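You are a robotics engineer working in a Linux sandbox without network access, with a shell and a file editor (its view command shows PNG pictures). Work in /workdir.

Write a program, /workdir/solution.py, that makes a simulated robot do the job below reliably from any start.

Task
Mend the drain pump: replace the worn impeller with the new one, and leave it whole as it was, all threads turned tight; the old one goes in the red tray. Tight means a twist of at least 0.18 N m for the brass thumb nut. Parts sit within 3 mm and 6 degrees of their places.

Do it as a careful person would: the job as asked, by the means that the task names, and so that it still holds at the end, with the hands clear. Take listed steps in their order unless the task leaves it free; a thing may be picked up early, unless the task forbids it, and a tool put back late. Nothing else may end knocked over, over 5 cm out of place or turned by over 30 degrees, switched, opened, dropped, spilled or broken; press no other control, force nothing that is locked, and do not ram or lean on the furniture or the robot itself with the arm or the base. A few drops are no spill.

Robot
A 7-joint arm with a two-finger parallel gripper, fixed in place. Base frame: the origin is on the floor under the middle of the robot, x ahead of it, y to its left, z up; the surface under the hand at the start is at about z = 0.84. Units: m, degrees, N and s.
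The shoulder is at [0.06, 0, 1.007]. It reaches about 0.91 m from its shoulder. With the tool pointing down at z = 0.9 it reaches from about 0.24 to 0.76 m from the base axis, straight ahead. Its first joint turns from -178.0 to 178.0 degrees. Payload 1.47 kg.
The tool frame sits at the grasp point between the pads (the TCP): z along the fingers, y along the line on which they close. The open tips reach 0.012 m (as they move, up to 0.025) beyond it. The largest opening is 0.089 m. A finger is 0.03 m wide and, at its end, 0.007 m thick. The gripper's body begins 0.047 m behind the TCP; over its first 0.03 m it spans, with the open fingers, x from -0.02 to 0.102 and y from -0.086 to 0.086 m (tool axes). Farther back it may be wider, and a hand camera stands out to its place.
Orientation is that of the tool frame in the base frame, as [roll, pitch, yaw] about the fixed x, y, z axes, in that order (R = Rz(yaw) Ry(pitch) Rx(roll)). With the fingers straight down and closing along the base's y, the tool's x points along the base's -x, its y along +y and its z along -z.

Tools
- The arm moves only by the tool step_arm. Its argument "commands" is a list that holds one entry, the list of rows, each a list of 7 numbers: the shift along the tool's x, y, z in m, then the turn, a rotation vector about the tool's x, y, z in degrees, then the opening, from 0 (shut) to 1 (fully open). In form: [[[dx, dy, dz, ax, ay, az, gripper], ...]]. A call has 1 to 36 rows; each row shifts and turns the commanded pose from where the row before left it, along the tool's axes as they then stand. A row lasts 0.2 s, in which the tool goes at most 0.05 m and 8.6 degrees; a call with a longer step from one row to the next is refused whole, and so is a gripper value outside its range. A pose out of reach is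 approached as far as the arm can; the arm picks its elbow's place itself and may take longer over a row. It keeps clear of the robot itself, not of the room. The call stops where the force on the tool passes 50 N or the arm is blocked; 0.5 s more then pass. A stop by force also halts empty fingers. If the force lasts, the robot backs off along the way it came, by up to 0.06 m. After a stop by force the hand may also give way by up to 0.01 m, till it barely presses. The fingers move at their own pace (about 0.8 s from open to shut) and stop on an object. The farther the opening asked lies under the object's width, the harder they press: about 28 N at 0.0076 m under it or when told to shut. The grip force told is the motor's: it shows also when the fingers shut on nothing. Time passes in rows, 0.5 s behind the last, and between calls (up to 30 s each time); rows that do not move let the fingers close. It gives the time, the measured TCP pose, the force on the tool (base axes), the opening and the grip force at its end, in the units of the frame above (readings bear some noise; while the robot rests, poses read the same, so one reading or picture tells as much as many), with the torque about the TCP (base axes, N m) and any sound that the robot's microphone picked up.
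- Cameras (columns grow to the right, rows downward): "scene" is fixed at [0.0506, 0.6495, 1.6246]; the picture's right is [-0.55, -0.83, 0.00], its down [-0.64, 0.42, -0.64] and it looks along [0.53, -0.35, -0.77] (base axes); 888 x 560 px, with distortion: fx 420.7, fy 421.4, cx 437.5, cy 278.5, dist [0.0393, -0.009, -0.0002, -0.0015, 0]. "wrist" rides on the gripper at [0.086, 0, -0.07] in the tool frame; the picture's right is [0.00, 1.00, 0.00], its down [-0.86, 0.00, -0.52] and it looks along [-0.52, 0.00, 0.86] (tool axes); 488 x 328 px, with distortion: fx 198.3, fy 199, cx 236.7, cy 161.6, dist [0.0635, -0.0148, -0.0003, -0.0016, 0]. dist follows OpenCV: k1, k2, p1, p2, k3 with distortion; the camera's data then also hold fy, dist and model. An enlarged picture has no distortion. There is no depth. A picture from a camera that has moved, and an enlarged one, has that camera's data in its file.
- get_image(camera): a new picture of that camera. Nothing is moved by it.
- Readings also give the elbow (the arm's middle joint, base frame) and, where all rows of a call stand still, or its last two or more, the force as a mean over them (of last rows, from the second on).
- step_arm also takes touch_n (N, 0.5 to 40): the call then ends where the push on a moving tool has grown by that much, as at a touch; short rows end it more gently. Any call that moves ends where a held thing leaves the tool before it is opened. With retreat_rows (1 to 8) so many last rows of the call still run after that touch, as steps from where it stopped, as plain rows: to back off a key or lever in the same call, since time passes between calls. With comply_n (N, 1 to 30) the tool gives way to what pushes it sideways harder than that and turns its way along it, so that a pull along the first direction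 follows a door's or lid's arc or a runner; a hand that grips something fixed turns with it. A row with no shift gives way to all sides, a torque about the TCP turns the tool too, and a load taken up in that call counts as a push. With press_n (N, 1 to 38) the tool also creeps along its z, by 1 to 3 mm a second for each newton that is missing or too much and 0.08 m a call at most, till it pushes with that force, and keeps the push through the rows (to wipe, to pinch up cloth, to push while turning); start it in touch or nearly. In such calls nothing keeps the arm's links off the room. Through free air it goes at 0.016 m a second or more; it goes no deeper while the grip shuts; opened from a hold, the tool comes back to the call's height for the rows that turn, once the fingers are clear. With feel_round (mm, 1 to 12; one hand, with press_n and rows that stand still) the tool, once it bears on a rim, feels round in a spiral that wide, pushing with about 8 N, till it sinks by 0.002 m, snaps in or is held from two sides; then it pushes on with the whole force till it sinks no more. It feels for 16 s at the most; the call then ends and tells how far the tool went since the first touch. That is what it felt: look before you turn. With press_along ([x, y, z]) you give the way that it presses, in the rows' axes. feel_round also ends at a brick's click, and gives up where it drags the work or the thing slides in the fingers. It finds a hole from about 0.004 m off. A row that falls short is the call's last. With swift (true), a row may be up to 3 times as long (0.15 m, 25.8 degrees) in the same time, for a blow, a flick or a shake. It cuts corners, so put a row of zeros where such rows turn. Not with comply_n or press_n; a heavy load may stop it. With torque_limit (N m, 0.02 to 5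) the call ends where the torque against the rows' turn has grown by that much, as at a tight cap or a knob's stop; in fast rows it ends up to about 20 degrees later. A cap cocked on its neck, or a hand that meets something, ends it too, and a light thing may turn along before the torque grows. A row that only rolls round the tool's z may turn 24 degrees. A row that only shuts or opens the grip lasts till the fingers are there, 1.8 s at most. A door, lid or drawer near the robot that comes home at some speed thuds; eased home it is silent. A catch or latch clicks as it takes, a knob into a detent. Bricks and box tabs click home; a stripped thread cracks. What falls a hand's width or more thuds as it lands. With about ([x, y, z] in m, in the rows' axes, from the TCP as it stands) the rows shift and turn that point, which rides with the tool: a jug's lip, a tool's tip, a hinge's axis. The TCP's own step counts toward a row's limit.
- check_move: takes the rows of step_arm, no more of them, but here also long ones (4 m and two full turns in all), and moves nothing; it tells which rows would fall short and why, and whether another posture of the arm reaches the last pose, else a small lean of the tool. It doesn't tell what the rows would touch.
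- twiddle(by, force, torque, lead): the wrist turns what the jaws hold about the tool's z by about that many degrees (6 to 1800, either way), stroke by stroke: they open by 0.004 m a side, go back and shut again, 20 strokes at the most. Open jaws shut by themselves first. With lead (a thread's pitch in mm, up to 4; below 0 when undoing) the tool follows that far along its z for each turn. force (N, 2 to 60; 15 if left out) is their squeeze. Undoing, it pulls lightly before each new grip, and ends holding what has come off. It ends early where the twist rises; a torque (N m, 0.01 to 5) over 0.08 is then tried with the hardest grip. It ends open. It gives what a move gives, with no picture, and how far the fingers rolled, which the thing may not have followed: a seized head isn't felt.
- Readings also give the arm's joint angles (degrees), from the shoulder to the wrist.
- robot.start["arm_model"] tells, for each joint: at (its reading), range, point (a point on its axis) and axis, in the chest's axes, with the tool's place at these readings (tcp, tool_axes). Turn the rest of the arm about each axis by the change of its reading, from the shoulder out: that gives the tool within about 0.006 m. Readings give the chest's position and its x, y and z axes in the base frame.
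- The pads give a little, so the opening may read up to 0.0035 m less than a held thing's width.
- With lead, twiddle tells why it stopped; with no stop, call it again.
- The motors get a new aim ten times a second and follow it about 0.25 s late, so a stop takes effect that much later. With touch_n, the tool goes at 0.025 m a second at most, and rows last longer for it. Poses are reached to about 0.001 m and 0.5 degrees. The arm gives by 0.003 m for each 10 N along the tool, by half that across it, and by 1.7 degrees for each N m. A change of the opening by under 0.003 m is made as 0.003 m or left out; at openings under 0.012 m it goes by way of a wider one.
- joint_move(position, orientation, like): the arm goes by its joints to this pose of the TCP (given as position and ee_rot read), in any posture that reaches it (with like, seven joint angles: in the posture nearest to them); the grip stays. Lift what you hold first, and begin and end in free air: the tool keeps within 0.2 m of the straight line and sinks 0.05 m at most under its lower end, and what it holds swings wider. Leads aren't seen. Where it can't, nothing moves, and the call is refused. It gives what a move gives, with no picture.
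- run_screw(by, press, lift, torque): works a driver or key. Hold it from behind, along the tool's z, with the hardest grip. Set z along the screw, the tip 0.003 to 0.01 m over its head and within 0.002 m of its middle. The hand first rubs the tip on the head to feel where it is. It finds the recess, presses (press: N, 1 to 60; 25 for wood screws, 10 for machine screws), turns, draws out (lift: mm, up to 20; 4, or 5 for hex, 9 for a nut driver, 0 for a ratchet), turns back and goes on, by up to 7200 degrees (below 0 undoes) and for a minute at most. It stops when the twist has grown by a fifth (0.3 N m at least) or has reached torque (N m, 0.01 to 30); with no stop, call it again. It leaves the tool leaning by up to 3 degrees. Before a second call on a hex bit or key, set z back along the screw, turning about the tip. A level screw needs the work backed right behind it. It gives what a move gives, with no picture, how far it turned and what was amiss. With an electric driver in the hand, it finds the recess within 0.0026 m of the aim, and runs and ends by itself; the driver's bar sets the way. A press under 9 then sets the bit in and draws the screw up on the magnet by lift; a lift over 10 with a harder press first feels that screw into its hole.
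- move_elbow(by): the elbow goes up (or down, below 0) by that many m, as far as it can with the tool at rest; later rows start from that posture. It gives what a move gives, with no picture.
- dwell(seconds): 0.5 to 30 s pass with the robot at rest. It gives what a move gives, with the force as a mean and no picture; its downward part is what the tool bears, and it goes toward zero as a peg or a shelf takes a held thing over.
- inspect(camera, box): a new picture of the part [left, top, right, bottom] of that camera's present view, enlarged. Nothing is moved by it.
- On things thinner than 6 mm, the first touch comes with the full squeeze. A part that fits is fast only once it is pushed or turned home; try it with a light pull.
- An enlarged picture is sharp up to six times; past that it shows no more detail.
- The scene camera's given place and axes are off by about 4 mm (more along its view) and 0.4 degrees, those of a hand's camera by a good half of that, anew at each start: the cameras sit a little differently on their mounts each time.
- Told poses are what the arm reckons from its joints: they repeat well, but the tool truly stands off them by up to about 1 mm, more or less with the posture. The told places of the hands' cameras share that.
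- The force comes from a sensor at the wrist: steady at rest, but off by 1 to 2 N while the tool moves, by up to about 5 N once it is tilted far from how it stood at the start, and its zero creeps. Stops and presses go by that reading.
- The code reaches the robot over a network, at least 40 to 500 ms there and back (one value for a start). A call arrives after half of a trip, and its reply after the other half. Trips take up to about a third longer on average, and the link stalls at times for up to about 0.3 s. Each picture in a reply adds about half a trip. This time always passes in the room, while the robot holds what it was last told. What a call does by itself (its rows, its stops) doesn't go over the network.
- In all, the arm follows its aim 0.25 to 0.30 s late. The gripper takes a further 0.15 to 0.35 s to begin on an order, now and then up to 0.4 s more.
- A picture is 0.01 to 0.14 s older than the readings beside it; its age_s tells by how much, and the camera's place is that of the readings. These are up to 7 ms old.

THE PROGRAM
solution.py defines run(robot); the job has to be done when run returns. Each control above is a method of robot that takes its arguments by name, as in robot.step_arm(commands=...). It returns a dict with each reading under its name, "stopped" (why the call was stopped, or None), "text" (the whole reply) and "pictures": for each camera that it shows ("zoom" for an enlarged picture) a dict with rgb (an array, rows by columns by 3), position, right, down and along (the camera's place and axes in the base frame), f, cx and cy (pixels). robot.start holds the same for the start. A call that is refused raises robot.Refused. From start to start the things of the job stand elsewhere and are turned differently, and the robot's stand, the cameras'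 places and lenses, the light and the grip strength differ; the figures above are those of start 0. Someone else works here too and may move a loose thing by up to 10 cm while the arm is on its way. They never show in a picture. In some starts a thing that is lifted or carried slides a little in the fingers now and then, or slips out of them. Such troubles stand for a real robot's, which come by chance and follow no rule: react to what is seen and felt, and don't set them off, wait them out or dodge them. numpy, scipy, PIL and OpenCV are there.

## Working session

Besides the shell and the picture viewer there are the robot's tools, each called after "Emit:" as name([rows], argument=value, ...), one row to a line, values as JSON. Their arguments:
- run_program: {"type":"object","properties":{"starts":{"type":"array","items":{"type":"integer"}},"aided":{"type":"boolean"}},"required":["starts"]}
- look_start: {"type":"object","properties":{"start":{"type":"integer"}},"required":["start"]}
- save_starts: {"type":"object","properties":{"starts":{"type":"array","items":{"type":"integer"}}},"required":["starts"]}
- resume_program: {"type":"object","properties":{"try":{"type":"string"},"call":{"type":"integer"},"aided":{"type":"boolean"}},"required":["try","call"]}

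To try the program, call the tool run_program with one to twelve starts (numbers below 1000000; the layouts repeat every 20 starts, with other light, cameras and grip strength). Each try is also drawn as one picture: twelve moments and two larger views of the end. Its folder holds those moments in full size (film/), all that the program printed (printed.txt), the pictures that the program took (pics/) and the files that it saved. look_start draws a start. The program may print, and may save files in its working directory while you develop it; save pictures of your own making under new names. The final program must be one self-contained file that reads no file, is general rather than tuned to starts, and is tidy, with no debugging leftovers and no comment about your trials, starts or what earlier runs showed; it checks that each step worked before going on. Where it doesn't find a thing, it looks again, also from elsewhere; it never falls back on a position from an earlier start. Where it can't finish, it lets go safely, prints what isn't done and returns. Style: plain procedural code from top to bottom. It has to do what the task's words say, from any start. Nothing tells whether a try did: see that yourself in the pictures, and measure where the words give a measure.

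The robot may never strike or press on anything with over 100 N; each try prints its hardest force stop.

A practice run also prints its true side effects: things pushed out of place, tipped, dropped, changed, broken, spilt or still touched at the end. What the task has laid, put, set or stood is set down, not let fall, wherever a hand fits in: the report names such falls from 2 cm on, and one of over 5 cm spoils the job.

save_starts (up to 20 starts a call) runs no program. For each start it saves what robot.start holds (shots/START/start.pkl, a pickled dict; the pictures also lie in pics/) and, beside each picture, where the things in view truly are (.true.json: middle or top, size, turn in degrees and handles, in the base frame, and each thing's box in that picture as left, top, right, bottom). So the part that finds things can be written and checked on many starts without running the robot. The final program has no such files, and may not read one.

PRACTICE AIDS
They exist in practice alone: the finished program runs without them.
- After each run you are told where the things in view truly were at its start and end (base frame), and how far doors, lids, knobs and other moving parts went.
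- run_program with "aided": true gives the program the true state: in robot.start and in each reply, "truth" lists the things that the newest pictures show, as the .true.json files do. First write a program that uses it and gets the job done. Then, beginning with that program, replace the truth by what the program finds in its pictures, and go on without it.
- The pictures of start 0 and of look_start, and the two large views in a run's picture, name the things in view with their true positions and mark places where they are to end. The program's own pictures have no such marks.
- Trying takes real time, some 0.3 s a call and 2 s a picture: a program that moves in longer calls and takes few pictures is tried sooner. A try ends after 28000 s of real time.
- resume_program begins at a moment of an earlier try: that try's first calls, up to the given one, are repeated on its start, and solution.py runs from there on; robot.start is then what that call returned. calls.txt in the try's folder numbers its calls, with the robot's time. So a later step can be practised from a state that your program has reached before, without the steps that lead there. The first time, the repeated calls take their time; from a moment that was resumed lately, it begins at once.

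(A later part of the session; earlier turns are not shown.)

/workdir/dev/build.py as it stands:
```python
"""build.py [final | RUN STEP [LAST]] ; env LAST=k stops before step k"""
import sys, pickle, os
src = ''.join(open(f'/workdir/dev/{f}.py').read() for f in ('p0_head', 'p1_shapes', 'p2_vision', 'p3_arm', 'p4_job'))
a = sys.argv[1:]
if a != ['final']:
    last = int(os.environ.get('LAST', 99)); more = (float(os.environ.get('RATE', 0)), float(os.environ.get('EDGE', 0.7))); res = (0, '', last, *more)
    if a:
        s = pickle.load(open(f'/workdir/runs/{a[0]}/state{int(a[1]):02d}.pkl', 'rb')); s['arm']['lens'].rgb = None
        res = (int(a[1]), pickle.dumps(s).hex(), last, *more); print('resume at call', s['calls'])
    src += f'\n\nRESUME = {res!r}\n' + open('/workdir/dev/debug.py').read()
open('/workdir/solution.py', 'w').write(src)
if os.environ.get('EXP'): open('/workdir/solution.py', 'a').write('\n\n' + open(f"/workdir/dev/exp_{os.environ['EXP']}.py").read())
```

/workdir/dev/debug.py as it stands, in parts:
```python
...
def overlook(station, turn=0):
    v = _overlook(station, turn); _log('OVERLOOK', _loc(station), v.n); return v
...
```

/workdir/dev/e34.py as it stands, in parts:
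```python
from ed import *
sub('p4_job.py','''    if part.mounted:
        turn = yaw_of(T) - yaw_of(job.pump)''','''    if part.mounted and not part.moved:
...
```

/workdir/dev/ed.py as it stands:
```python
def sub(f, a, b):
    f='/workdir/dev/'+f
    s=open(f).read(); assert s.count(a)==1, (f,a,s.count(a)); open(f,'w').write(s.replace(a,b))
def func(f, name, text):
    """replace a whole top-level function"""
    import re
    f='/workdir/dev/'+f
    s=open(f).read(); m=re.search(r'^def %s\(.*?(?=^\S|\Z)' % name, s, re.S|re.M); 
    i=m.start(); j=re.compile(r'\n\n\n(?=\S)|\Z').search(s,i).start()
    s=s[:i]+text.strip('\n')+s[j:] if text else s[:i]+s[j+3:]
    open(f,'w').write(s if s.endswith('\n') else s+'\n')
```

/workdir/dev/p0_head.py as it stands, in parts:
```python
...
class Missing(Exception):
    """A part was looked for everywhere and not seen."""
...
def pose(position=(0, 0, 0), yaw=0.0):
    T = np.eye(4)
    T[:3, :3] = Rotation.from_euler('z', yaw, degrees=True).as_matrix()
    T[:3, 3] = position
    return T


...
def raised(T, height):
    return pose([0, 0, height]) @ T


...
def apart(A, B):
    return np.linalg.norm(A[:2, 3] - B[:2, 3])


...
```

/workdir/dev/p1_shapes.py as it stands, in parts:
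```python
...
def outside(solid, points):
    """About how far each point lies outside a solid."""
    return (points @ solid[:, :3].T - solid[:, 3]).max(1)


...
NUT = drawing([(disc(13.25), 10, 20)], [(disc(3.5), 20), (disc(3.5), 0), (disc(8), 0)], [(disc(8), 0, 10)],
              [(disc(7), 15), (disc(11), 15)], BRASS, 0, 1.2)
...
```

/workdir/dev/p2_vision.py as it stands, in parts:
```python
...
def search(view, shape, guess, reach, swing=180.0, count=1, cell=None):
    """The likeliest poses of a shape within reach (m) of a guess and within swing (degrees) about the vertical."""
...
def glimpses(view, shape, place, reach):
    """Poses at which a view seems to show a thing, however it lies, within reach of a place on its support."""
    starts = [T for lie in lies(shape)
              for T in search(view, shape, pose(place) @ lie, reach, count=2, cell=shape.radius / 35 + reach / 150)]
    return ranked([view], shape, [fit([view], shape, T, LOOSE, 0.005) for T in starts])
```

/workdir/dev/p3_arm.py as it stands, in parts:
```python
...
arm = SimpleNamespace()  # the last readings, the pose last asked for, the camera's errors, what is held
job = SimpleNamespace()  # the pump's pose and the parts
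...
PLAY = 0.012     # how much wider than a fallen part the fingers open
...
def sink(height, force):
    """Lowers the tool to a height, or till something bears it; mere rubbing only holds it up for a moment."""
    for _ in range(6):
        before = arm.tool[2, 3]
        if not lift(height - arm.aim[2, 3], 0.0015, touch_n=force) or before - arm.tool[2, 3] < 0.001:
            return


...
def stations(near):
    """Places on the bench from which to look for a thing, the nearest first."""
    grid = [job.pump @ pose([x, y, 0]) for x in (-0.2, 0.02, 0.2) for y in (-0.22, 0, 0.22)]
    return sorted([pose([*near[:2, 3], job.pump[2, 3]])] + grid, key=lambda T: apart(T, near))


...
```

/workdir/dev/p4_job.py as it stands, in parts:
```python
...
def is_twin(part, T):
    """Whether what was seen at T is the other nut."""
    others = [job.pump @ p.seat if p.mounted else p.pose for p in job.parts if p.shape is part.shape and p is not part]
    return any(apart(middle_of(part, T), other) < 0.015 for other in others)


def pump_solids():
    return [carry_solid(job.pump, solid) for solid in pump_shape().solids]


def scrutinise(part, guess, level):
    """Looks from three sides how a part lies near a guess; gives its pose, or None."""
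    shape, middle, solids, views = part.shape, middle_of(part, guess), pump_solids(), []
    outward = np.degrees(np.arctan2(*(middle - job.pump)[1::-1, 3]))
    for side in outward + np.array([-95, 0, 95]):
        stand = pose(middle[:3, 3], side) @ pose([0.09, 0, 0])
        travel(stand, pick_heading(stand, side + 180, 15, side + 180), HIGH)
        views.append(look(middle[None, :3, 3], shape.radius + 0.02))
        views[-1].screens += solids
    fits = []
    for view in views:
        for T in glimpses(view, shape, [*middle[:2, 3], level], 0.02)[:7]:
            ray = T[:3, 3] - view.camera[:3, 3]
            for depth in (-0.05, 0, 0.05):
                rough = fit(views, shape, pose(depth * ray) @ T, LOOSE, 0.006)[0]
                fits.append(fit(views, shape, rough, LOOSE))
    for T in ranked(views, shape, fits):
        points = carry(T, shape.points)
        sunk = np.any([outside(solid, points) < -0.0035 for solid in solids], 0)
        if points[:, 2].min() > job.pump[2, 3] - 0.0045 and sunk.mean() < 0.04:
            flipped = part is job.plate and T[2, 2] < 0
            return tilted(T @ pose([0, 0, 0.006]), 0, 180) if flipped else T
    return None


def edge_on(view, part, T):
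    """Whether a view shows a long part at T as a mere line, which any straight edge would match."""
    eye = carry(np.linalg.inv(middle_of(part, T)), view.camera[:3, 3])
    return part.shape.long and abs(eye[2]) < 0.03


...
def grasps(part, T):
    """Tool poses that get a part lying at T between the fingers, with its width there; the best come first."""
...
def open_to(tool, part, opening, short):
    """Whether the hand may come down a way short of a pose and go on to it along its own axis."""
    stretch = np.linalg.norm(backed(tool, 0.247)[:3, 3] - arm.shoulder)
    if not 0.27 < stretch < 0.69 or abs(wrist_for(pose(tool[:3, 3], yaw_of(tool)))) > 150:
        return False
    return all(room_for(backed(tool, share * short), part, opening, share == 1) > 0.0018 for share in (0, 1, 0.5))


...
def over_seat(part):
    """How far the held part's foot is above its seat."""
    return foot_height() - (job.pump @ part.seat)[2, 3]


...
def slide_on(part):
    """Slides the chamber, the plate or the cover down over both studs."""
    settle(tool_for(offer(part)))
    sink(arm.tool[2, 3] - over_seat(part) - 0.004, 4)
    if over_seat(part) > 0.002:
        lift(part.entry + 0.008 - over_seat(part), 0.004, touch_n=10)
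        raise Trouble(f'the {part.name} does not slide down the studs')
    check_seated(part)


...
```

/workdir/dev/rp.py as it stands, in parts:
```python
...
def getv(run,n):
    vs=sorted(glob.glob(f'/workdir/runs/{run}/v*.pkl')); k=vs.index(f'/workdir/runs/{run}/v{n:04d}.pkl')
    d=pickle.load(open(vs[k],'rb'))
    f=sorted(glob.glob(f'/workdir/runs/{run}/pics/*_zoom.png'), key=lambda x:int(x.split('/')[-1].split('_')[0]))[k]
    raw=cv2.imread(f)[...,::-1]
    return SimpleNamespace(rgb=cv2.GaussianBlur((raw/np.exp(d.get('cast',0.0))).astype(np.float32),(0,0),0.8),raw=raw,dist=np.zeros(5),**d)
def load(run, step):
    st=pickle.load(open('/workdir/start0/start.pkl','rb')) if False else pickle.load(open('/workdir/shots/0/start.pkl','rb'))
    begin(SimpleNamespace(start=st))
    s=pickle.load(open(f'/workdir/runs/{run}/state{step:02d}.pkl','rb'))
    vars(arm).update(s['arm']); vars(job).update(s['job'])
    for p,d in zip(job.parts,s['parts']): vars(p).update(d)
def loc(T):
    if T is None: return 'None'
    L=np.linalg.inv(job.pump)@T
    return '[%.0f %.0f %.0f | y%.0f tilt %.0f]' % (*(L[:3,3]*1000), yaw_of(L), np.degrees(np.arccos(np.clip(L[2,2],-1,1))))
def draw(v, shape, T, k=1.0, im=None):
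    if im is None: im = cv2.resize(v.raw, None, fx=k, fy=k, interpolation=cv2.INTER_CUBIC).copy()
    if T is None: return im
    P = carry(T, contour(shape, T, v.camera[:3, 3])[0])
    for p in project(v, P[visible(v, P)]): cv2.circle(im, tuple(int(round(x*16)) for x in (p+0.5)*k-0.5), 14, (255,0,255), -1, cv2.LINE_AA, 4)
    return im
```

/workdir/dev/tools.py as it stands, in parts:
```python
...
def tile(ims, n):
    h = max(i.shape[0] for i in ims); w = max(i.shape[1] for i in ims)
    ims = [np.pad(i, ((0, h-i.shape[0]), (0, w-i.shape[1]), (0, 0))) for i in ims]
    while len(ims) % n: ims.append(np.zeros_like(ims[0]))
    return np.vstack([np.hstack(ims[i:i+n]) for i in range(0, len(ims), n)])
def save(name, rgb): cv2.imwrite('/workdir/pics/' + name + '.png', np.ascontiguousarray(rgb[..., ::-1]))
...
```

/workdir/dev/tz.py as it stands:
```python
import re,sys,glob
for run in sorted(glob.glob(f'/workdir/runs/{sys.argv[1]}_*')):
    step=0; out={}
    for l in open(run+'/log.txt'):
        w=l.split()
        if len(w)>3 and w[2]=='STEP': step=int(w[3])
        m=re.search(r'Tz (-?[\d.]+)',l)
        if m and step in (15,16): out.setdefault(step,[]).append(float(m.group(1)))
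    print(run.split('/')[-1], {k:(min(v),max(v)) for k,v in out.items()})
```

```bash
cd /workdir/runs; r(){ awk -v a=$2 -v b=$3 '$1>=a && $1<=b' $1/log.txt | grep -v "fit motor U\|worn U\|scrap U" | cut -c1-$4; echo; }; r 023_start132 538 541 150; r 023_start132 566 571 150;  r 023_start132 602 609 150
```

```text
 538 1489.2   fit scrap L (616.1 -62.8 840.3 | 2.0 l0.1) q0.76 p1.00  
 539 1490.8    . step 1  p [616.5, -63.9, 1020.5] q7 71.9 F [-0.1, -0.4, 0.5] Tz -0.01 w 0.036  
 540 1490.8 INJECTED worn impeller (-13.3 -184.5 63.0 | 0.1 l0.0)
 540 1498.0    . step 3 {'touch_n': 4} p [616.1, -64.7, 903.4] q7 68.1 F [0.1, -0.2, 0.7] Tz 0.0 w 0.0 STOP 
 540 1498.0 TROUBLE the worn impeller slipped out of the fingers
 541 1500.2    . step 7  p [616.1, -63.6, 1060.0] q7 71.5 F [0.0, -0.2, 0.5] Tz 0.0 w 0.0  

 566 1603.2    . step 1  p [489.5, -100.4, 1060.4] q7 109.0 F [0.1, -0.3, 0.4] Tz 0.0 w 0.036  
 567 1610.9    . step 5 {'touch_n': 6} p [489.7, -101.2, 886.7] q7 103.2 F [-0.1, -0.3, 0.5] Tz 0.0 w 0.036  
 567 1610.9 LEAN_IN worn impeller [-140 -221 27 | y30 tilt 180] open 0.048 part at [-140 -220 0 | y-150 tilt 0]
 568 1614.7    . step 19 {'touch_n': 3} p [489.4, -101.2, 867.2] q7 102.3 F [-0.2, -0.4, 0.9] Tz 0.0 w 0.036 STOP ['stopped in row 15: the force on th
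 569 1616.0    . step 6 {'touch_n': 3} p [489.6, -101.3, 867.2] q7 102.3 F [-0.3, -0.4, 1.1] Tz 0.0 w 0.036 STOP ['stopped in row 3: the force on the 
 570 1617.7    . step 1  p [489.6, -101.3, 867.2] q7 102.3 F [-0.1, -0.5, 0.5] Tz 0.0 w 0.0479  
 571 1620.0    . step 1 {'touch_n': 6} p [489.3, -101.2, 907.1] q7 104.2 F [-0.2, -0.3, 0.2] Tz 0.0 w 0.0479  

 602 1718.5    . step 1  p [616.1, -63.3, 1020.9] q7 58.6 F [-0.1, -0.4, 0.4] Tz 0.0 w 0.036  
 603 1724.0    . step 3 {'touch_n': 4} p [616.4, -63.2, 903.8] q7 53.7 F [0.0, -0.2, 0.6] Tz 0.01 w 0.036  
 604 1724.0   fit worn F (616.8 -62.9 875.2 | -178.2 l0.3) q0.96 p0.95  
 604 1724.0   fit worn F (616.8 -62.9 875.2 | -178.2 l0.3) q0.95 p0.95  
 604 1724.0   fit worn F (616.8 -62.9 875.2 | -178.2 l0.3) q0.96 p0.95  
 604 1724.0   fit worn F (616.8 -62.8 875.1 | -178.2 l0.3) q0.95 p0.95  
 604 1724.0   fit worn L (616.8 -62.7 874.9 | -178.3 l0.2) q0.95 p0.95  
 604 1724.0  grasp worn impeller True (-0.4 -0.3 28.9 | -89.9 l0.1) slide [-0.1 -0.2  0.3] [-0.  -0.  -0.1]
 605 1726.6    . step 6 {'touch_n': 3} p [616.9, -63.3, 882.2] q7 53.3 F [-0.1, -0.2, 0.7] Tz 0.0 w 0.036  
 606 1728.9    . step 12 {'touch_n': 2.5} p [617.0, -62.7, 873.3] q7 53.0 F [0.0, -0.3, 1.2] Tz 0.0 w 0.036 STOP ['stopped in row 8: the force on the 
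 607 1730.3    . step 1  p [617.0, -62.7, 873.3] q7 52.9 F [0.1, -0.4, 0.6] Tz 0.0 w 0.05  
 608 1732.5    . step 1 {'touch_n': 6} p [616.5, -63.3, 908.3] q7 54.2 F [-0.2, -0.2, 0.5] Tz 0.0 w 0.05  
 609 1732.5   fit worn L (616.9 -62.4 844.3 | -178.2 l0.0) q0.96 p0.98  
 609 1732.5 STEP 8 fit_impeller ['new impeller'] cpu 547
```

```bash
cd /workdir/dev; cat > e35.py <<'E'
from ed import *
sub('p4_job.py','''        sunk = np.any([outside(solid, points) < -0.0035 for solid in solids], 0)
''','''        in_bore = np.linalg.norm(points[:, :2] - job.pump[:2, 3], axis=1) < 0.01
        sunk = np.any([outside(solid, points) < -0.0035 for solid in solids], 0) & ~in_bore
''')
sub('p4_job.py','''    sink(arm.tool[2, 3] - over_seat(part) - 0.004, 4)
    if over_seat(part) > 0.002:''','''    sink(arm.tool[2, 3] - over_seat(part) - 0.005, 4)
    if over_seat(part) > 0.0045:''')
func('p4_job.py','hunt','''
def leads(part):
    """Rough poses at which a part may lie, each with the height of what it would lie on."""
    seat, low = job.pump @ part.seat, job.pump[2, 3] + 0.005
    if part.pose[2, 3] < low + 0.03:
        yield part.pose, low
    places = [(raised(T, 0.005), 0.14) for T in stations(part.pose)]
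    places += [(seat, 0.06), (raised(seat, part.entry), 0.06)]
    places.sort(key=lambda place: apart(place[0], part.pose) + place[1] / 8)
    for turn, (place, reach) in product((0, 90), places):
        view, tried = overlook(place, turn), []
        view.screens += pump_solids()
        for guess in glimpses(view, part.shape, place[:3, 3], reach):
            if is_twin(part, guess) or edge_on(view, part, guess) or any(apart(guess, T) < 0.03 for T in tried):
                continue
            yield guess, place[2, 3]
            tried.append(guess)
            if len(tried) == 2:
                break


def hunt(part):
    """Finds a part however it lies, on the bench or on the pump."""
    for guess, level in leads(part):
        T = scrutinise(part, guess, level)
        if T is not None and not is_twin(part, T):
            return T
    raise Missing(f'the {part.name} is nowhere to be seen')
''')
E
python e35.py; cat > t20.py <<'E'
exec(open('rp.py').read())
run='023_start145'; load(run,13); part=job.nuts[0]; part.mounted=False; part.astray=True
for ns,lvl in (((878,880,882),0.123),((886,888,890),0.132)):
    V=[getv(run,n) for n in ns]; it=iter(V)
    travel=lambda *a,**k:None; look=lambda *a,**k:next(it)
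    T=scrutinise(part,job.pump@pose([-0.005,-0.01,0.135]),job.pump[2,3]+lvl); print(loc(T))
save('a',tile([cv2.resize(draw(v,NUT,T),(400,280)) for v in V],3))
for k,(tool,w) in enumerate(grasps(part,T)):
    if open_to(tool,part,w+PLAY,0.035): print(k,loc(tool),w); break
E
python t20.py
```

```text
[1 -2 134 | y-49 tilt 1]
[2 -2 134 | y75 tilt 2]
0 [1 -2 167 | y-170 tilt 178] 0.0263
```

View /workdir/pics/a.png

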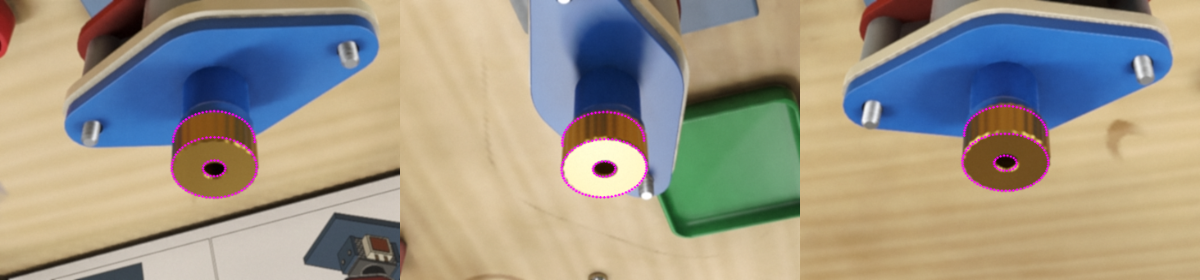

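```bash
cd /workdir/dev; RATE=0.3 EDGE=0.6 python build.py
```

```text
(no output)
```

Emit:
run_program(starts=[115,145,141,143,146,150])

```text
start 115: the program ran to its end; ended at 3356 s after 1590 calls; force stops 0; side effects: none; picture: runs/024_start115/film.png
truly, at the start (base frame, m): new impeller middle [0.61, 0.32, 0.852], turned -70.0 degrees; red pump gasket middle [0.63, 0.12, 0.921], turned -90.0 degrees; grey pump chamber middle [0.63, 0.118, 0.937], turned -90.0 degrees; cream wear plate middle [0.63, 0.12, 0.954], turned -90.0 degrees; blue pump cover middle [0.63, 0.12, 0.97], turned -90.0 degrees; brass thumb nut middle [0.63, 0.168, 0.973], turned -90.0 degrees; brass thumb nut middle [0.63, 0.072, 0.973], turned -90.0 degrees; pump scrap top [0.624, -0.078, 0.844], turned -86.0 degrees
truly, at the end (base frame, m): new impeller middle [0.629, 0.121, 0.929], turned -90.0 degrees; red pump gasket middle [0.628, 0.12, 0.921], turned -90.0 degrees; grey pump chamber middle [0.628, 0.118, 0.937], turned -90.0 degrees; cream wear plate middle [0.628, 0.121, 0.954], turned 90.0 degrees; blue pump cover middle [0.628, 0.12, 0.97], turned -90.0 degrees; yellow shaft cap middle [0.628, 0.12, 0.944], turned -120.0 degrees; brass thumb nut middle [0.629, 0.168, 0.973], turned -107.0 degrees; brass thumb nut middle [0.628, 0.072, 0.973], turned 78.0 degrees; worn impeller middle [0.625, -0.079, 0.852], turned -86.0 degrees; pump scrap top [0.625, -0.078, 0.844], turned -86.0 degrees; drain pump motor middle [0.628, 0.12, 0.905], turned -90.0 degrees; red tray middle [0.625, -0.078, 0.852], turned -86.0 degrees; green spares tray middle [0.61, 0.32, 0.847], turned -90.0 degrees; drain pump leaflet middle [0.955, 0.022, 0.973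], turned -90.0 degrees; spray bottle trigger middle [1.0, 0.284, 1.065], turned to -0.0 degrees (shut 0.0, open 20.0); stud press lever middle [0.806, 0.51, 1.162], turned to -0.0 degrees (shut 0.0, open 38.0)
truly, parts that move: spray bottle trigger turns from 0 (shut) to 20 (open) degrees: -0 at the start, -0 to -0 on the way, -0 at the end; stud press lever turns from 0 (shut) to 38 (open) degrees: -0 at the start, -0 to -0 on the way, -0 at the end; bag sealer arm turns from 0 (shut) to 24 (open) degrees: -0 at the start, -0 to -0 on the way, -0 at the end; stud press ram slides from 0 (shut) to 46 (open) mm: -0 at the start, -0 to -0 on the way, -0 at the end
Trouble: the right nut slipped out of the fingers.
Trouble: the wear plate slipped out of the fingers.
Trouble: the new impeller does not go home.
Trouble: the new impeller does not go home.
Trouble: the new impeller does not go home.
Trouble: the new impeller does not go home.
Trouble: the new impeller does not go home.
Trouble: the new impeller does not go home.
Trouble: the chamber slipped out of the fingers.
Trouble: the wear plate slipped out of the fingers.
Trouble: the left nut is not where it was.
Trouble: the left nut slipped out of the fingers.
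Trouble: the right nut slipped out of the fingers.
The pump is mended.

start 145: the program ran to its end; ended at 2613 s after 1091 calls; force stops 0; side effects: none; picture: runs/024_start145/film.png
truly, at the start (base frame, m): new impeller middle [0.622, -0.17, 0.852], turned -115.0 degrees; red pump gasket middle [0.495, -0.325, 0.921], turned -135.0 degrees; grey pump chamber middle [0.493, -0.327, 0.937], turned -135.0 degrees; cream wear plate middle [0.495, -0.325, 0.954], turned -135.0 degrees; blue pump cover middle [0.495, -0.325, 0.97], turned -135.0 degrees; brass thumb nut middle [0.529, -0.291, 0.973], turned -135.0 degrees; brass thumb nut middle [0.461, -0.359, 0.973], turned -135.0 degrees; pump scrap top [0.352, -0.442, 0.844], turned -135.0 degrees; drain pump motor middle [0.495, -0.325, 0.905], turned -135.0 degrees; green spares tray middle [0.622, -0.17, 0.847], turned -135.0 degrees
truly, at the end (base frame, m): red pump gasket middle [0.494, -0.325, 0.921], turned -136.0 degrees; grey pump chamber middle [0.492, -0.327, 0.937], turned -136.0 degrees; cream wear plate middle [0.493, -0.325, 0.954], turned 45.0 degrees; blue pump cover middle [0.494, -0.324, 0.97], turned -136.0 degrees; brass thumb nut middle [0.528, -0.291, 0.973], turned -131.0 degrees; brass thumb nut middle [0.46, -0.359, 0.973], turned -177.0 degrees; worn impeller middle [0.35, -0.442, 0.852], turned -135.0 degrees; pump scrap top [0.352, -0.442, 0.844], turned -135.0 degrees; drain pump motor middle [0.494, -0.325, 0.905], turned -135.0 degrees; red tray middle [0.352, -0.442, 0.852], turned -135.0 degrees; green spares tray middle [0.622, -0.17, 0.847], turned -135.0 degrees; drain pump leaflet middle [0.655, -0.624, 0.973], turned -135.0 degrees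; spray bottle trigger middle [0.872, -0.472, 1.065], turned to -0.0 degrees (shut 0.0, open 20.0); stud press lever middle [0.895, -0.174, 1.162], turned to -0.0 degrees (shut 0.0, open 38.0); sponge middle [0.799, -0.375, 0.856]
truly, parts that move: spray bottle trigger turns from 0 (shut) to 20 (open) degrees: -0 at the start, -0 to -0 on the way, -0 at the end; stud press lever turns from 0 (shut) to 38 (open) degrees: -0 at the start, -0 to -0 on the way, -0 at the end; bag sealer arm turns from 0 (shut) to 24 (open) degrees: -0 at the start, -0 to -0 on the way, -0 at the end; brown mailer front wall turns from 90 (shut) to 0 (open) degrees: -0 at the start, -0 to -0 on the way, -0 at the end; stud press ram slides from 0 (shut) to 46 (open) mm: -0 at the start, -0 to -0 on the way, -0 at the end
Trouble: the wear plate slipped out of the fingers.
Trouble: the worn impeller slipped out of the fingers.
Trouble: the chamber slipped out of the fingers.
Trouble: the wear plate slipped out of the fingers.
Trouble: the left nut slipped out of the fingers.
Trouble: the right nut is not where it was.
The pump is mended.

start 141: the program ran to its end; ended at 2463 s after 1169 calls; force stops 0; side effects: none; picture: runs/024_start141/film.png
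truly, at the start (base frame, m): new impeller middle [0.51, 0.37, 0.852], turned -70.0 degrees; red pump gasket middle [0.53, 0.17, 0.921], turned -90.0 degrees; grey pump chamber middle [0.53, 0.168, 0.937], turned -90.0 degrees; cream wear plate middle [0.53, 0.17, 0.954], turned -90.0 degrees; blue pump cover middle [0.53, 0.17, 0.97], turned -90.0 degrees; brass thumb nut middle [0.53, 0.218, 0.973], turned -90.0 degrees; brass thumb nut middle [0.53, 0.122, 0.973], turned -90.0 degrees; pump scrap top [0.526, -0.025, 0.844], turned -99.0 degrees; green spares tray middle [0.51, 0.37, 0.847], turned -90.0 degrees
truly, at the end (base frame, m): red pump gasket middle [0.528, 0.169, 0.921], turned -90.0 degrees; grey pump chamber middle [0.528, 0.167, 0.937], turned -90.0 degrees; cream wear plate middle [0.528, 0.17, 0.954], turned 90.0 degrees; blue pump cover middle [0.527, 0.169, 0.97], turned -90.0 degrees; brass thumb nut middle [0.528, 0.217, 0.973], turned 12.0 degrees; brass thumb nut middle [0.528, 0.121, 0.973], turned 41.0 degrees; worn impeller middle [0.527, -0.036, 0.852], turned 82.0 degrees; pump scrap top [0.528, -0.036, 0.844], turned -98.0 degrees; drain pump motor middle [0.528, 0.169, 0.905], turned -90.0 degrees; red tray middle [0.528, -0.036, 0.852], turned -98.0 degrees; green spares tray middle [0.51, 0.37, 0.847], turned -90.0 degrees; drain pump leaflet middle [0.855, 0.072, 0.973], turned -90.0 degrees; spray bottle trigger middle [0.9, 0.334, 1.065], turned to -0.0 degrees (shut 0.0, open 20.0); stud press lever middle [0.706, 0.56, 1.162], turned to -0.0 degrees (shut 0.0, open 38.0); sponge middle [0.78, 0.35, 0.856]
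truly, parts that move: spray bottle trigger turns from 0 (shut) to 20 (open) degrees: -0 at the start, -0 to -0 on the way, -0 at the end; stud press lever turns from 0 (shut) to 38 (open) degrees: -0 at the start, -0 to -0 on the way, -0 at the end; bag sealer arm turns from 0 (shut) to 24 (open) degrees: -0 at the start, -0 to -0 on the way, -0 at the end; stud press ram slides from 0 (shut) to 46 (open) mm: -0 at the start, -0 to -0 on the way, -0 at the end
Trouble: the left nut slipped out of the fingers.
Trouble: the right nut slipped out of the fingers.
Trouble: the wear plate slipped out of the fingers.
Trouble: the worn impeller slipped out of the fingers.
Trouble: the cap slipped out of the fingers.
Trouble: the wear plate slipped out of the fingers.
The pump is mended.

start 143: the program ran to its end; ended at 2966 s after 1218 calls; force stops 0; side effects: pump worn was dropped, not set down; picture: runs/024_start143/film.png
truly, at the start (base frame, m): new impeller middle [0.56, 0.12, 0.852], turned -70.0 degrees; red pump gasket middle [0.58, -0.08, 0.921], turned -90.0 degrees; grey pump chamber middle [0.58, -0.082, 0.937], turned -90.0 degrees; cream wear plate middle [0.58, -0.08, 0.954], turned -90.0 degrees; blue pump cover middle [0.58, -0.08, 0.97], turned -90.0 degrees; brass thumb nut middle [0.58, -0.032, 0.973], turned -90.0 degrees; brass thumb nut middle [0.58, -0.128, 0.973], turned -90.0 degrees; pump scrap top [0.514, -0.285, 0.844], turned -71.0 degrees; green spares tray middle [0.56, 0.12, 0.847], turned -90.0 degrees; stud press lever middle [0.756, 0.31, 1.162], turned to -0.0 degrees (shut 0.0, open 38.0); press stud middle [0.68, 0.255, 0.842], turned 90.0 degrees; press stud middle [0.68, 0.22, 0.842], turned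 90.0 degrees; press stud middle [0.68, 0.29, 0.842], turned 90.0 degrees; press stud middle [0.68, 0.325, 0.842], turned 90.0 degrees
truly, at the end (base frame, m): red pump gasket middle [0.58, -0.079, 0.921], turned -89.0 degrees; grey pump chamber middle [0.581, -0.082, 0.937], turned -90.0 degrees; cream wear plate middle [0.58, -0.079, 0.954], turned -90.0 degrees; blue pump cover middle [0.58, -0.079, 0.97], turned -90.0 degrees; brass thumb nut middle [0.58, -0.031, 0.973], turned 5.0 degrees; brass thumb nut middle [0.581, -0.127, 0.973], turned 1.0 degrees; worn impeller middle [0.515, -0.285, 0.852], turned 110.0 degrees; pump scrap top [0.514, -0.285, 0.844], turned -71.0 degrees; drain pump motor middle [0.58, -0.079, 0.905], turned -90.0 degrees; green spares tray middle [0.56, 0.12, 0.847], turned -90.0 degrees; red tray middle [0.514, -0.285, 0.852], turned -71.0 degrees; drain pump leaflet middle [0.905, -0.178, 0.973], turned -90.0 degrees; spray bottle trigger middle [0.95, 0.084, 1.065], turned to -0.0 degrees (shut 0.0, open 20.0); stud press lever middle [0.756, 0.31, 1.162], turned to -0.0 degrees (shut 0.0, open 38.0); sponge middle [0.83, 0.1, 0.856]; press stud middle [0.68, 0.22, 0.842], turned 90.0 degrees
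truly, parts that move: stud press lever turns from 0 (shut) to 38 (open) degrees: -0 at the start, -0 to -0 on the way, -0 at the end; spray bottle trigger turns from 0 (shut) to 20 (open) degrees: -0 at the start, -0 to -0 on the way, -0 at the end; bag sealer arm turns from 0 (shut) to 24 (open) degrees: -0 at the start, -0 to -0 on the way, -0 at the end; stud press ram slides from 0 (shut) to 46 (open) mm: -0 at the start, -0 to -0 on the way, -0 at the end
Trouble: the left nut slipped out of the fingers.
Trouble: the chamber slipped out of the fingers.
Trouble: the cap slipped out of the fingers.
Trouble: the worn impeller slipped out of the fingers.
Trouble: the new impeller slipped out of the fingers.
Trouble: the hand met something on its way.
Trouble: the fingers do not get round the new impeller.
Trouble: the cap slipped out of the fingers.
Trouble: the chamber slipped out of the fingers.
Trouble: the wear plate slipped out of the fingers.
The pump is mended.

start 146: the program ran to its end; ended at 2778 s after 1161 calls; force stops 0; side effects: none; picture: runs/024_start146/film.png
truly, at the start (base frame, m): new impeller middle [0.51, 0.47, 0.852], turned -70.0 degrees; red pump gasket middle [0.53, 0.27, 0.921], turned -90.0 degrees; grey pump chamber middle [0.53, 0.267, 0.937], turned -90.0 degrees; cream wear plate middle [0.53, 0.27, 0.954], turned -90.0 degrees; blue pump cover middle [0.53, 0.27, 0.97], turned -90.0 degrees; brass thumb nut middle [0.53, 0.318, 0.973], turned -90.0 degrees; brass thumb nut middle [0.53, 0.222, 0.973], turned -90.0 degrees; pump scrap top [0.533, 0.082, 0.844], turned -90.0 degrees; laundry card middle [0.48, -0.26, 0.84], turned -90.0 degrees; red tray middle [0.533, 0.082, 0.852], turned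 -90.0 degrees; bag sealer arm middle [0.73, -0.208, 0.999], turned to -0.0 degrees (shut 0.0, open 24.0)
truly, at the end (base frame, m): red pump gasket middle [0.529, 0.268, 0.921], turned -90.0 degrees; grey pump chamber middle [0.529, 0.267, 0.937], turned -90.0 degrees; cream wear plate middle [0.529, 0.269, 0.954], turned -90.0 degrees; blue pump cover middle [0.528, 0.269, 0.97], turned -90.0 degrees; brass thumb nut middle [0.529, 0.317, 0.973], turned 67.0 degrees; brass thumb nut middle [0.529, 0.221, 0.973], turned 36.0 degrees; worn impeller middle [0.534, 0.082, 0.852], turned 90.0 degrees; pump scrap top [0.533, 0.082, 0.844], turned -90.0 degrees; drain pump motor middle [0.529, 0.269, 0.905], turned -90.0 degrees; red tray middle [0.533, 0.082, 0.852], turned -90.0 degrees; green spares tray middle [0.51, 0.47, 0.847], turned -90.0 degrees; drain pump leaflet middle [0.855, 0.172, 0.973], turned -90.0 degrees; spray bottle trigger middle [0.9, 0.433, 1.065], turned to -0.0 degrees (shut 0.0, open 20.0); stud press lever middle [0.706, 0.66, 1.162], turned to -0.0 degrees (shut 0.0, open 38.0); sponge middle [0.78, 0.45, 0.856]; press stud middle [0.63, 0.57, 0.842], turned 90.0 degrees
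truly, parts that move: bag sealer arm turns from 0 (shut) to 24 (open) degrees: -0 at the start, -0 to -0 on the way, -0 at the end; spray bottle trigger turns from 0 (shut) to 20 (open) degrees: -0 at the start, -0 to -0 on the way, -0 at the end; stud press lever turns from 0 (shut) to 38 (open) degrees: -0 at the start, -0 to -0 on the way, -0 at the end; stud press ram slides from 0 (shut) to 46 (open) mm: -0 at the start, -0 to -0 on the way, -0 at the end
Trouble: the left nut slipped out of the fingers.
Trouble: the chamber slipped out of the fingers.
Trouble: the cap slipped out of the fingers.
Trouble: the fingers do not get round the cap.
Trouble: the fingers did not close on the cap.
Trouble: the fingers do not get round the cap.
Trouble: the fingers did not close on the cap.
Trouble: the cap slipped out of the fingers.
Trouble: the chamber is not where it was.
Trouble: the wear plate slipped out of the fingers.
Trouble: the left nut is not where it was.
The pump is mended.

start 150: the program ran to its end; ended at 1756 s after 941 calls; force stops 0; side effects: none; picture: runs/024_start150/film.png
truly, at the start (base frame, m): new impeller middle [0.61, 0.32, 0.852], turned -70.0 degrees; red pump gasket middle [0.63, 0.12, 0.921], turned -90.0 degrees; grey pump chamber middle [0.63, 0.118, 0.937], turned -90.0 degrees; cream wear plate middle [0.63, 0.12, 0.954], turned -90.0 degrees; blue pump cover middle [0.63, 0.12, 0.97], turned -90.0 degrees; brass thumb nut middle [0.63, 0.168, 0.973], turned -90.0 degrees; brass thumb nut middle [0.63, 0.072, 0.973], turned -90.0 degrees; pump scrap top [0.616, -0.071, 0.844], turned -99.0 degrees; red tray middle [0.616, -0.071, 0.852], turned -99.0 degrees
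truly, at the end (base frame, m): new impeller middle [0.628, 0.119, 0.929], turned -90.0 degrees; red pump gasket middle [0.627, 0.119, 0.921], turned -90.0 degrees; grey pump chamber middle [0.627, 0.116, 0.937], turned -90.0 degrees; cream wear plate middle [0.627, 0.119, 0.954], turned -90.0 degrees; blue pump cover middle [0.627, 0.119, 0.97], turned 90.0 degrees; yellow shaft cap middle [0.627, 0.119, 0.944], turned -119.0 degrees; brass thumb nut middle [0.627, 0.167, 0.973], turned 30.0 degrees; brass thumb nut middle [0.627, 0.071, 0.973], turned 6.0 degrees; worn impeller middle [0.616, -0.074, 0.852], turned 81.0 degrees; pump scrap top [0.616, -0.071, 0.844], turned -99.0 degrees; drain pump motor middle [0.627, 0.119, 0.905], turned -90.0 degrees; red tray middle [0.616, -0.071, 0.852], turned -99.0 degrees; green spares tray middle [0.61, 0.32, 0.847], turned -90.0 degrees; drain pump leaflet middle [0.955, 0.022, 0.973], turned -90.0 degrees; spray bottle trigger middle [1.0, 0.284, 1.065], turned to -0.0 degrees (shut 0.0, open 20.0); stud press lever middle [0.806, 0.51, 1.162], turned to -0.0 degrees (shut 0.0, open 38.0)
truly, parts that move: spray bottle trigger turns from 0 (shut) to 20 (open) degrees: -0 at the start, -0 to -0 on the way, -0 at the end; stud press lever turns from 0 (shut) to 38 (open) degrees: -0 at the start, -0 to -0 on the way, -0 at the end; bag sealer arm turns from 0 (shut) to 24 (open) degrees: -0 at the start, -0 to -0 on the way, -0 at the end; stud press ram slides from 0 (shut) to 46 (open) mm: -0 at the start, -0 to -0 on the way, -0 at the end
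Trouble: the chamber slipped out of the fingers.
Trouble: the wear plate slipped out of the fingers.
Trouble: the cover slipped out of the fingers.
Trouble: the left nut slipped out of the fingers.
The pump is mended.
```

```bash
cd /workdir/runs; python - <<'E'
import re,glob
for f in sorted(glob.glob('02[234]_*/log.txt')):
    step=0; out=[]; pz=None
    for l in open(f):
        w=l.split()
        if len(w)>3 and w[2]=='STEP': step=int(w[3])
        m=re.search(r'fit motor L \([-\d.]+ [-\d.]+ ([\d.]+)',l)
        if m and step==8: pz=m[1]
        if step!=8: continue
        m=re.search(r'p \[[-\d.]+, [-\d.]+, ([-\d.]+)\].*F \[([-\d.]+), ([-\d.]+), ([-\d.]+)\].* w ([\d.]+)',l)
        if m and float(m[4])>14 and float(m[5])<0.02: out.append('%s:%s'%(m[1],m[4]))
        if 'go home' in l: out.append('|')
    print(f[:12],pz,' '.join(out)[:420])
E
grep -E "INJECTED worn|LEAN_IN worn" 024_start143/log.txt | cut -c1-140; cd ../dev; python tz.py 024
```

```text
022_start115 None 
022_start132 None 
022_start135 840.1 972.5:17.4 970.4:23.4 966.3:24.6 962.1:27.1 962.0:33.4
022_start145 840.3 961.9:15.6 961.7:25.5 961.6:32.1
023_start115 839.6 962.6:17.7 962.4:26.6 962.6:33.5
023_start132 840.2 969.7:18.0 964.4:18.9 961.2:24.9 961.7:32.0
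023_start135 840.1 972.1:17.7 969.8:24.0 965.5:24.4 961.7:26.4 961.7:32.9
023_start145 840.2 961.9:16.0 961.8:25.7
024_start115 839.3 963.0:16.6 962.7:25.3 962.7:32.8 962.5:37.5 963.3:37.9 | 963.0:15.3 962.8:23.7 962.7:33.0 962.8:34.3 | 962.9:17.1 963.3:26.4 962.7:31.0 963.0:38.6 962.5:37.9 | 968.2:15.5 963.1:17.9 962.9:26.2 962.7:33.0 962.7:36.3 962.7:37.9 962.7:39.5 | 962.9:18.1 962.8:27.7 962.7:34.1 962.8:38.8 | 962.9:17.9 962.7:26.7 962.6:34.9 962.6:37.9 962.6:39.6 | 962.7:18.7 962.6:28.2 962.5:34.7 962.5:37.8
024_start141 839.5 969.5:17.9 963.0:17.6 961.5:23.9 961.5:32.9
024_start143 839.9 969.9:17.2 964.3:18.5 961.7:25.4 961.5:34.9
024_start145 840.6 961.9:21.5 962.0:29.3
024_start146 840.4 962.0:17.0 961.9:26.9 961.8:33.5
024_start150 840.1 961.8:18.1 961.6:26.5
 427 1064.8 INJECTED worn impeller (-65.1 -205.0 180.0 | 0.1 l0.0)
 444 1152.7 LEAN_IN worn impeller [-66 -208 30 | y-180 tilt 180] open 0.048 part at [-66 -208 4 | y0 tilt 0]
 454 1182.3 LEAN_IN worn impeller [-121 -39 28 | y15 tilt 180] open 0.048 part at [-120 -40 0 | y-165 tilt 0]
024_start115 {15: (-0.07, 0.22), 16: (-0.07, 0.26)}
024_start141 {15: (-0.03, 0.28), 16: (-0.03, 0.27)}
024_start143 {15: (-0.01, 0.3), 16: (-0.03, 0.3)}
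024_start145 {15: (-0.03, 0.3), 16: (-0.01, 0.28)}
024_start146 {15: (0.02, 0.32), 16: (-0.03, 0.31)}
024_start150 {15: (-0.03, 0.3), 16: (0.02, 0.31)}
```

```bash
cd /workdir/dev && ls && cat build.py && grep -n "def press" -A48 p*.py | head -120
```

```text
bak
bak1
base.py
build.py
cases.py
colours.pkl
debug.py
e1.py
e30.py
e31.py
e32.py
e33.py
e34.py
e35.py
ed.py
edit1.py
edit2.py
err0.npy
exp_drop.py
exp_reach.py
exp_tight.py
h1.txt
h2.txt
models.py
o1.txt
o2.txt
old
p0_head.py
p1_shapes.py
p2_vision.py
p3_arm.py
p4_job.py
rp.py
show.sh
t1.py
t10.py
t11.py
t12.py
t13.py
t14.py
t15.py
t16.py
t17.py
t18.py
t19.py
t2.py
t20.py
t3.py
t4.py
t5.py
t6.py
t7.py
t8.py
t9.py
tools.py
tz.py
vision.py
vt.py
"""build.py [final | RUN STEP [LAST]] ; env LAST=k stops before step k"""
import sys, pickle, os
src = ''.join(open(f'/workdir/dev/{f}.py').read() for f in ('p0_head', 'p1_shapes', 'p2_vision', 'p3_arm', 'p4_job'))
a = sys.argv[1:]
if a != ['final']:
    last = int(os.environ.get('LAST', 99)); more = (float(os.environ.get('RATE', 0)), float(os.environ.get('EDGE', 0.7))); res = (0, '', last, *more)
    if a:
        s = pickle.load(open(f'/workdir/runs/{a[0]}/state{int(a[1]):02d}.pkl', 'rb')); s['arm']['lens'].rgb = None
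        res = (int(a[1]), pickle.dumps(s).hex(), last, *more); print('resume at call', s['calls'])
    src += f'\n\nRESUME = {res!r}\n' + open('/workdir/dev/debug.py').read()
open('/workdir/solution.py', 'w').write(src)
if os.environ.get('EXP'): open('/workdir/solution.py', 'a').write('\n\n' + open(f"/workdir/dev/exp_{os.environ['EXP']}.py").read())
p3_arm.py:122:def press(height, enough):
p3_arm.py-123-    """Presses the tool down to a height, using the arm's give as a spring, and then on past enough force.
p3_arm.py-124-
p3_arm.py-125-    Tells whether it got there."""
p3_arm.py-126-    idle = arm.force[2]
p3_arm.py-127-    for _ in range(10):
p3_arm.py-128-        force, there = arm.force[2] - idle, arm.tool[2, 3] < height + 0.0015
p3_arm.py-129-        if force > PUSH - 3 or lift(-min(PUSH - force, 20) * GIVE, 0.0015) or (there and force > enough):
p3_arm.py-130-            break
p3_arm.py-131-    return arm.tool[2, 3] < height + 0.0015
p3_arm.py-132-
p3_arm.py-133-
p3_arm.py-134-def settle(goal, tolerance=0.00035):
p3_arm.py-135-    """Brings the tool onto a nearby pose more exactly than a single move does."""
p3_arm.py-136-    move(goal, 0.004)
p3_arm.py-137-    for _ in range(6):
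p3_arm.py-138-        miss = between(arm.tool, goal)
p3_arm.py-139-        if np.linalg.norm(miss * [1, 1, 0.3, 0.05, 0.05, 0.05]) < tolerance:
p3_arm.py-140-            return
p3_arm.py-141-        step([0.7 * miss])
p3_arm.py-142-
p3_arm.py-143-
p3_arm.py-144-def rise(height=TRAVEL):
p3_arm.py-145-    """Takes the tool up to a height over the bench."""
p3_arm.py-146-    missing = job.pump[2, 3] + height - arm.aim[2, 3]
p3_arm.py-147-    if missing > 0.004 and glide(within_reach(raised(arm.aim, missing)), 0.025):
p3_arm.py-148-        raise Trouble('the hand caught on something while rising')
p3_arm.py-149-
p3_arm.py-150-
p3_arm.py-151-def travel(T, heading, height=TRAVEL):
p3_arm.py-152-    """Takes the tool up, straightens it and brings it over a place."""
p3_arm.py-153-    if lean_of(arm.aim) > 8:
p3_arm.py-154-        rise(HIGH)
p3_arm.py-155-        if glide(within_reach(arm.aim)) or glide(within_reach(pointing_down(arm.aim[:3, 3], yaw_of(arm.aim)))):
p3_arm.py-156-            raise Trouble('the hand met something on its way')
p3_arm.py-157-    rise()
p3_arm.py-158-    goal = within_reach(pointing_down([*T[:2, 3], job.pump[2, 3] + height], heading))
p3_arm.py-159-    try:
p3_arm.py-160-        move(goal, 0.02 if arm.held else 0.04)
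p3_arm.py-161-    except OutOfReach:
p3_arm.py-162-        rise(0.27)
p3_arm.py-163-        swing_to(within_reach(raised(goal, max(0.0, 0.27 - height))))
p3_arm.py-164-        move(goal)
p3_arm.py-165-
p3_arm.py-166-
p3_arm.py-167-def roll(angle, stride=23.5, lead=0.0, **options):
p3_arm.py-168-    """Turns the tool about its axis (tightening, above 0), following a thread; tells whether it was stopped."""
p3_arm.py-169-    n = int(abs(angle) / stride) + 1
p3_arm.py-170-    return step([np.array([0, 0, lead * angle / 360, 0, 0, np.radians(angle)]) / n] * n, **options)
```

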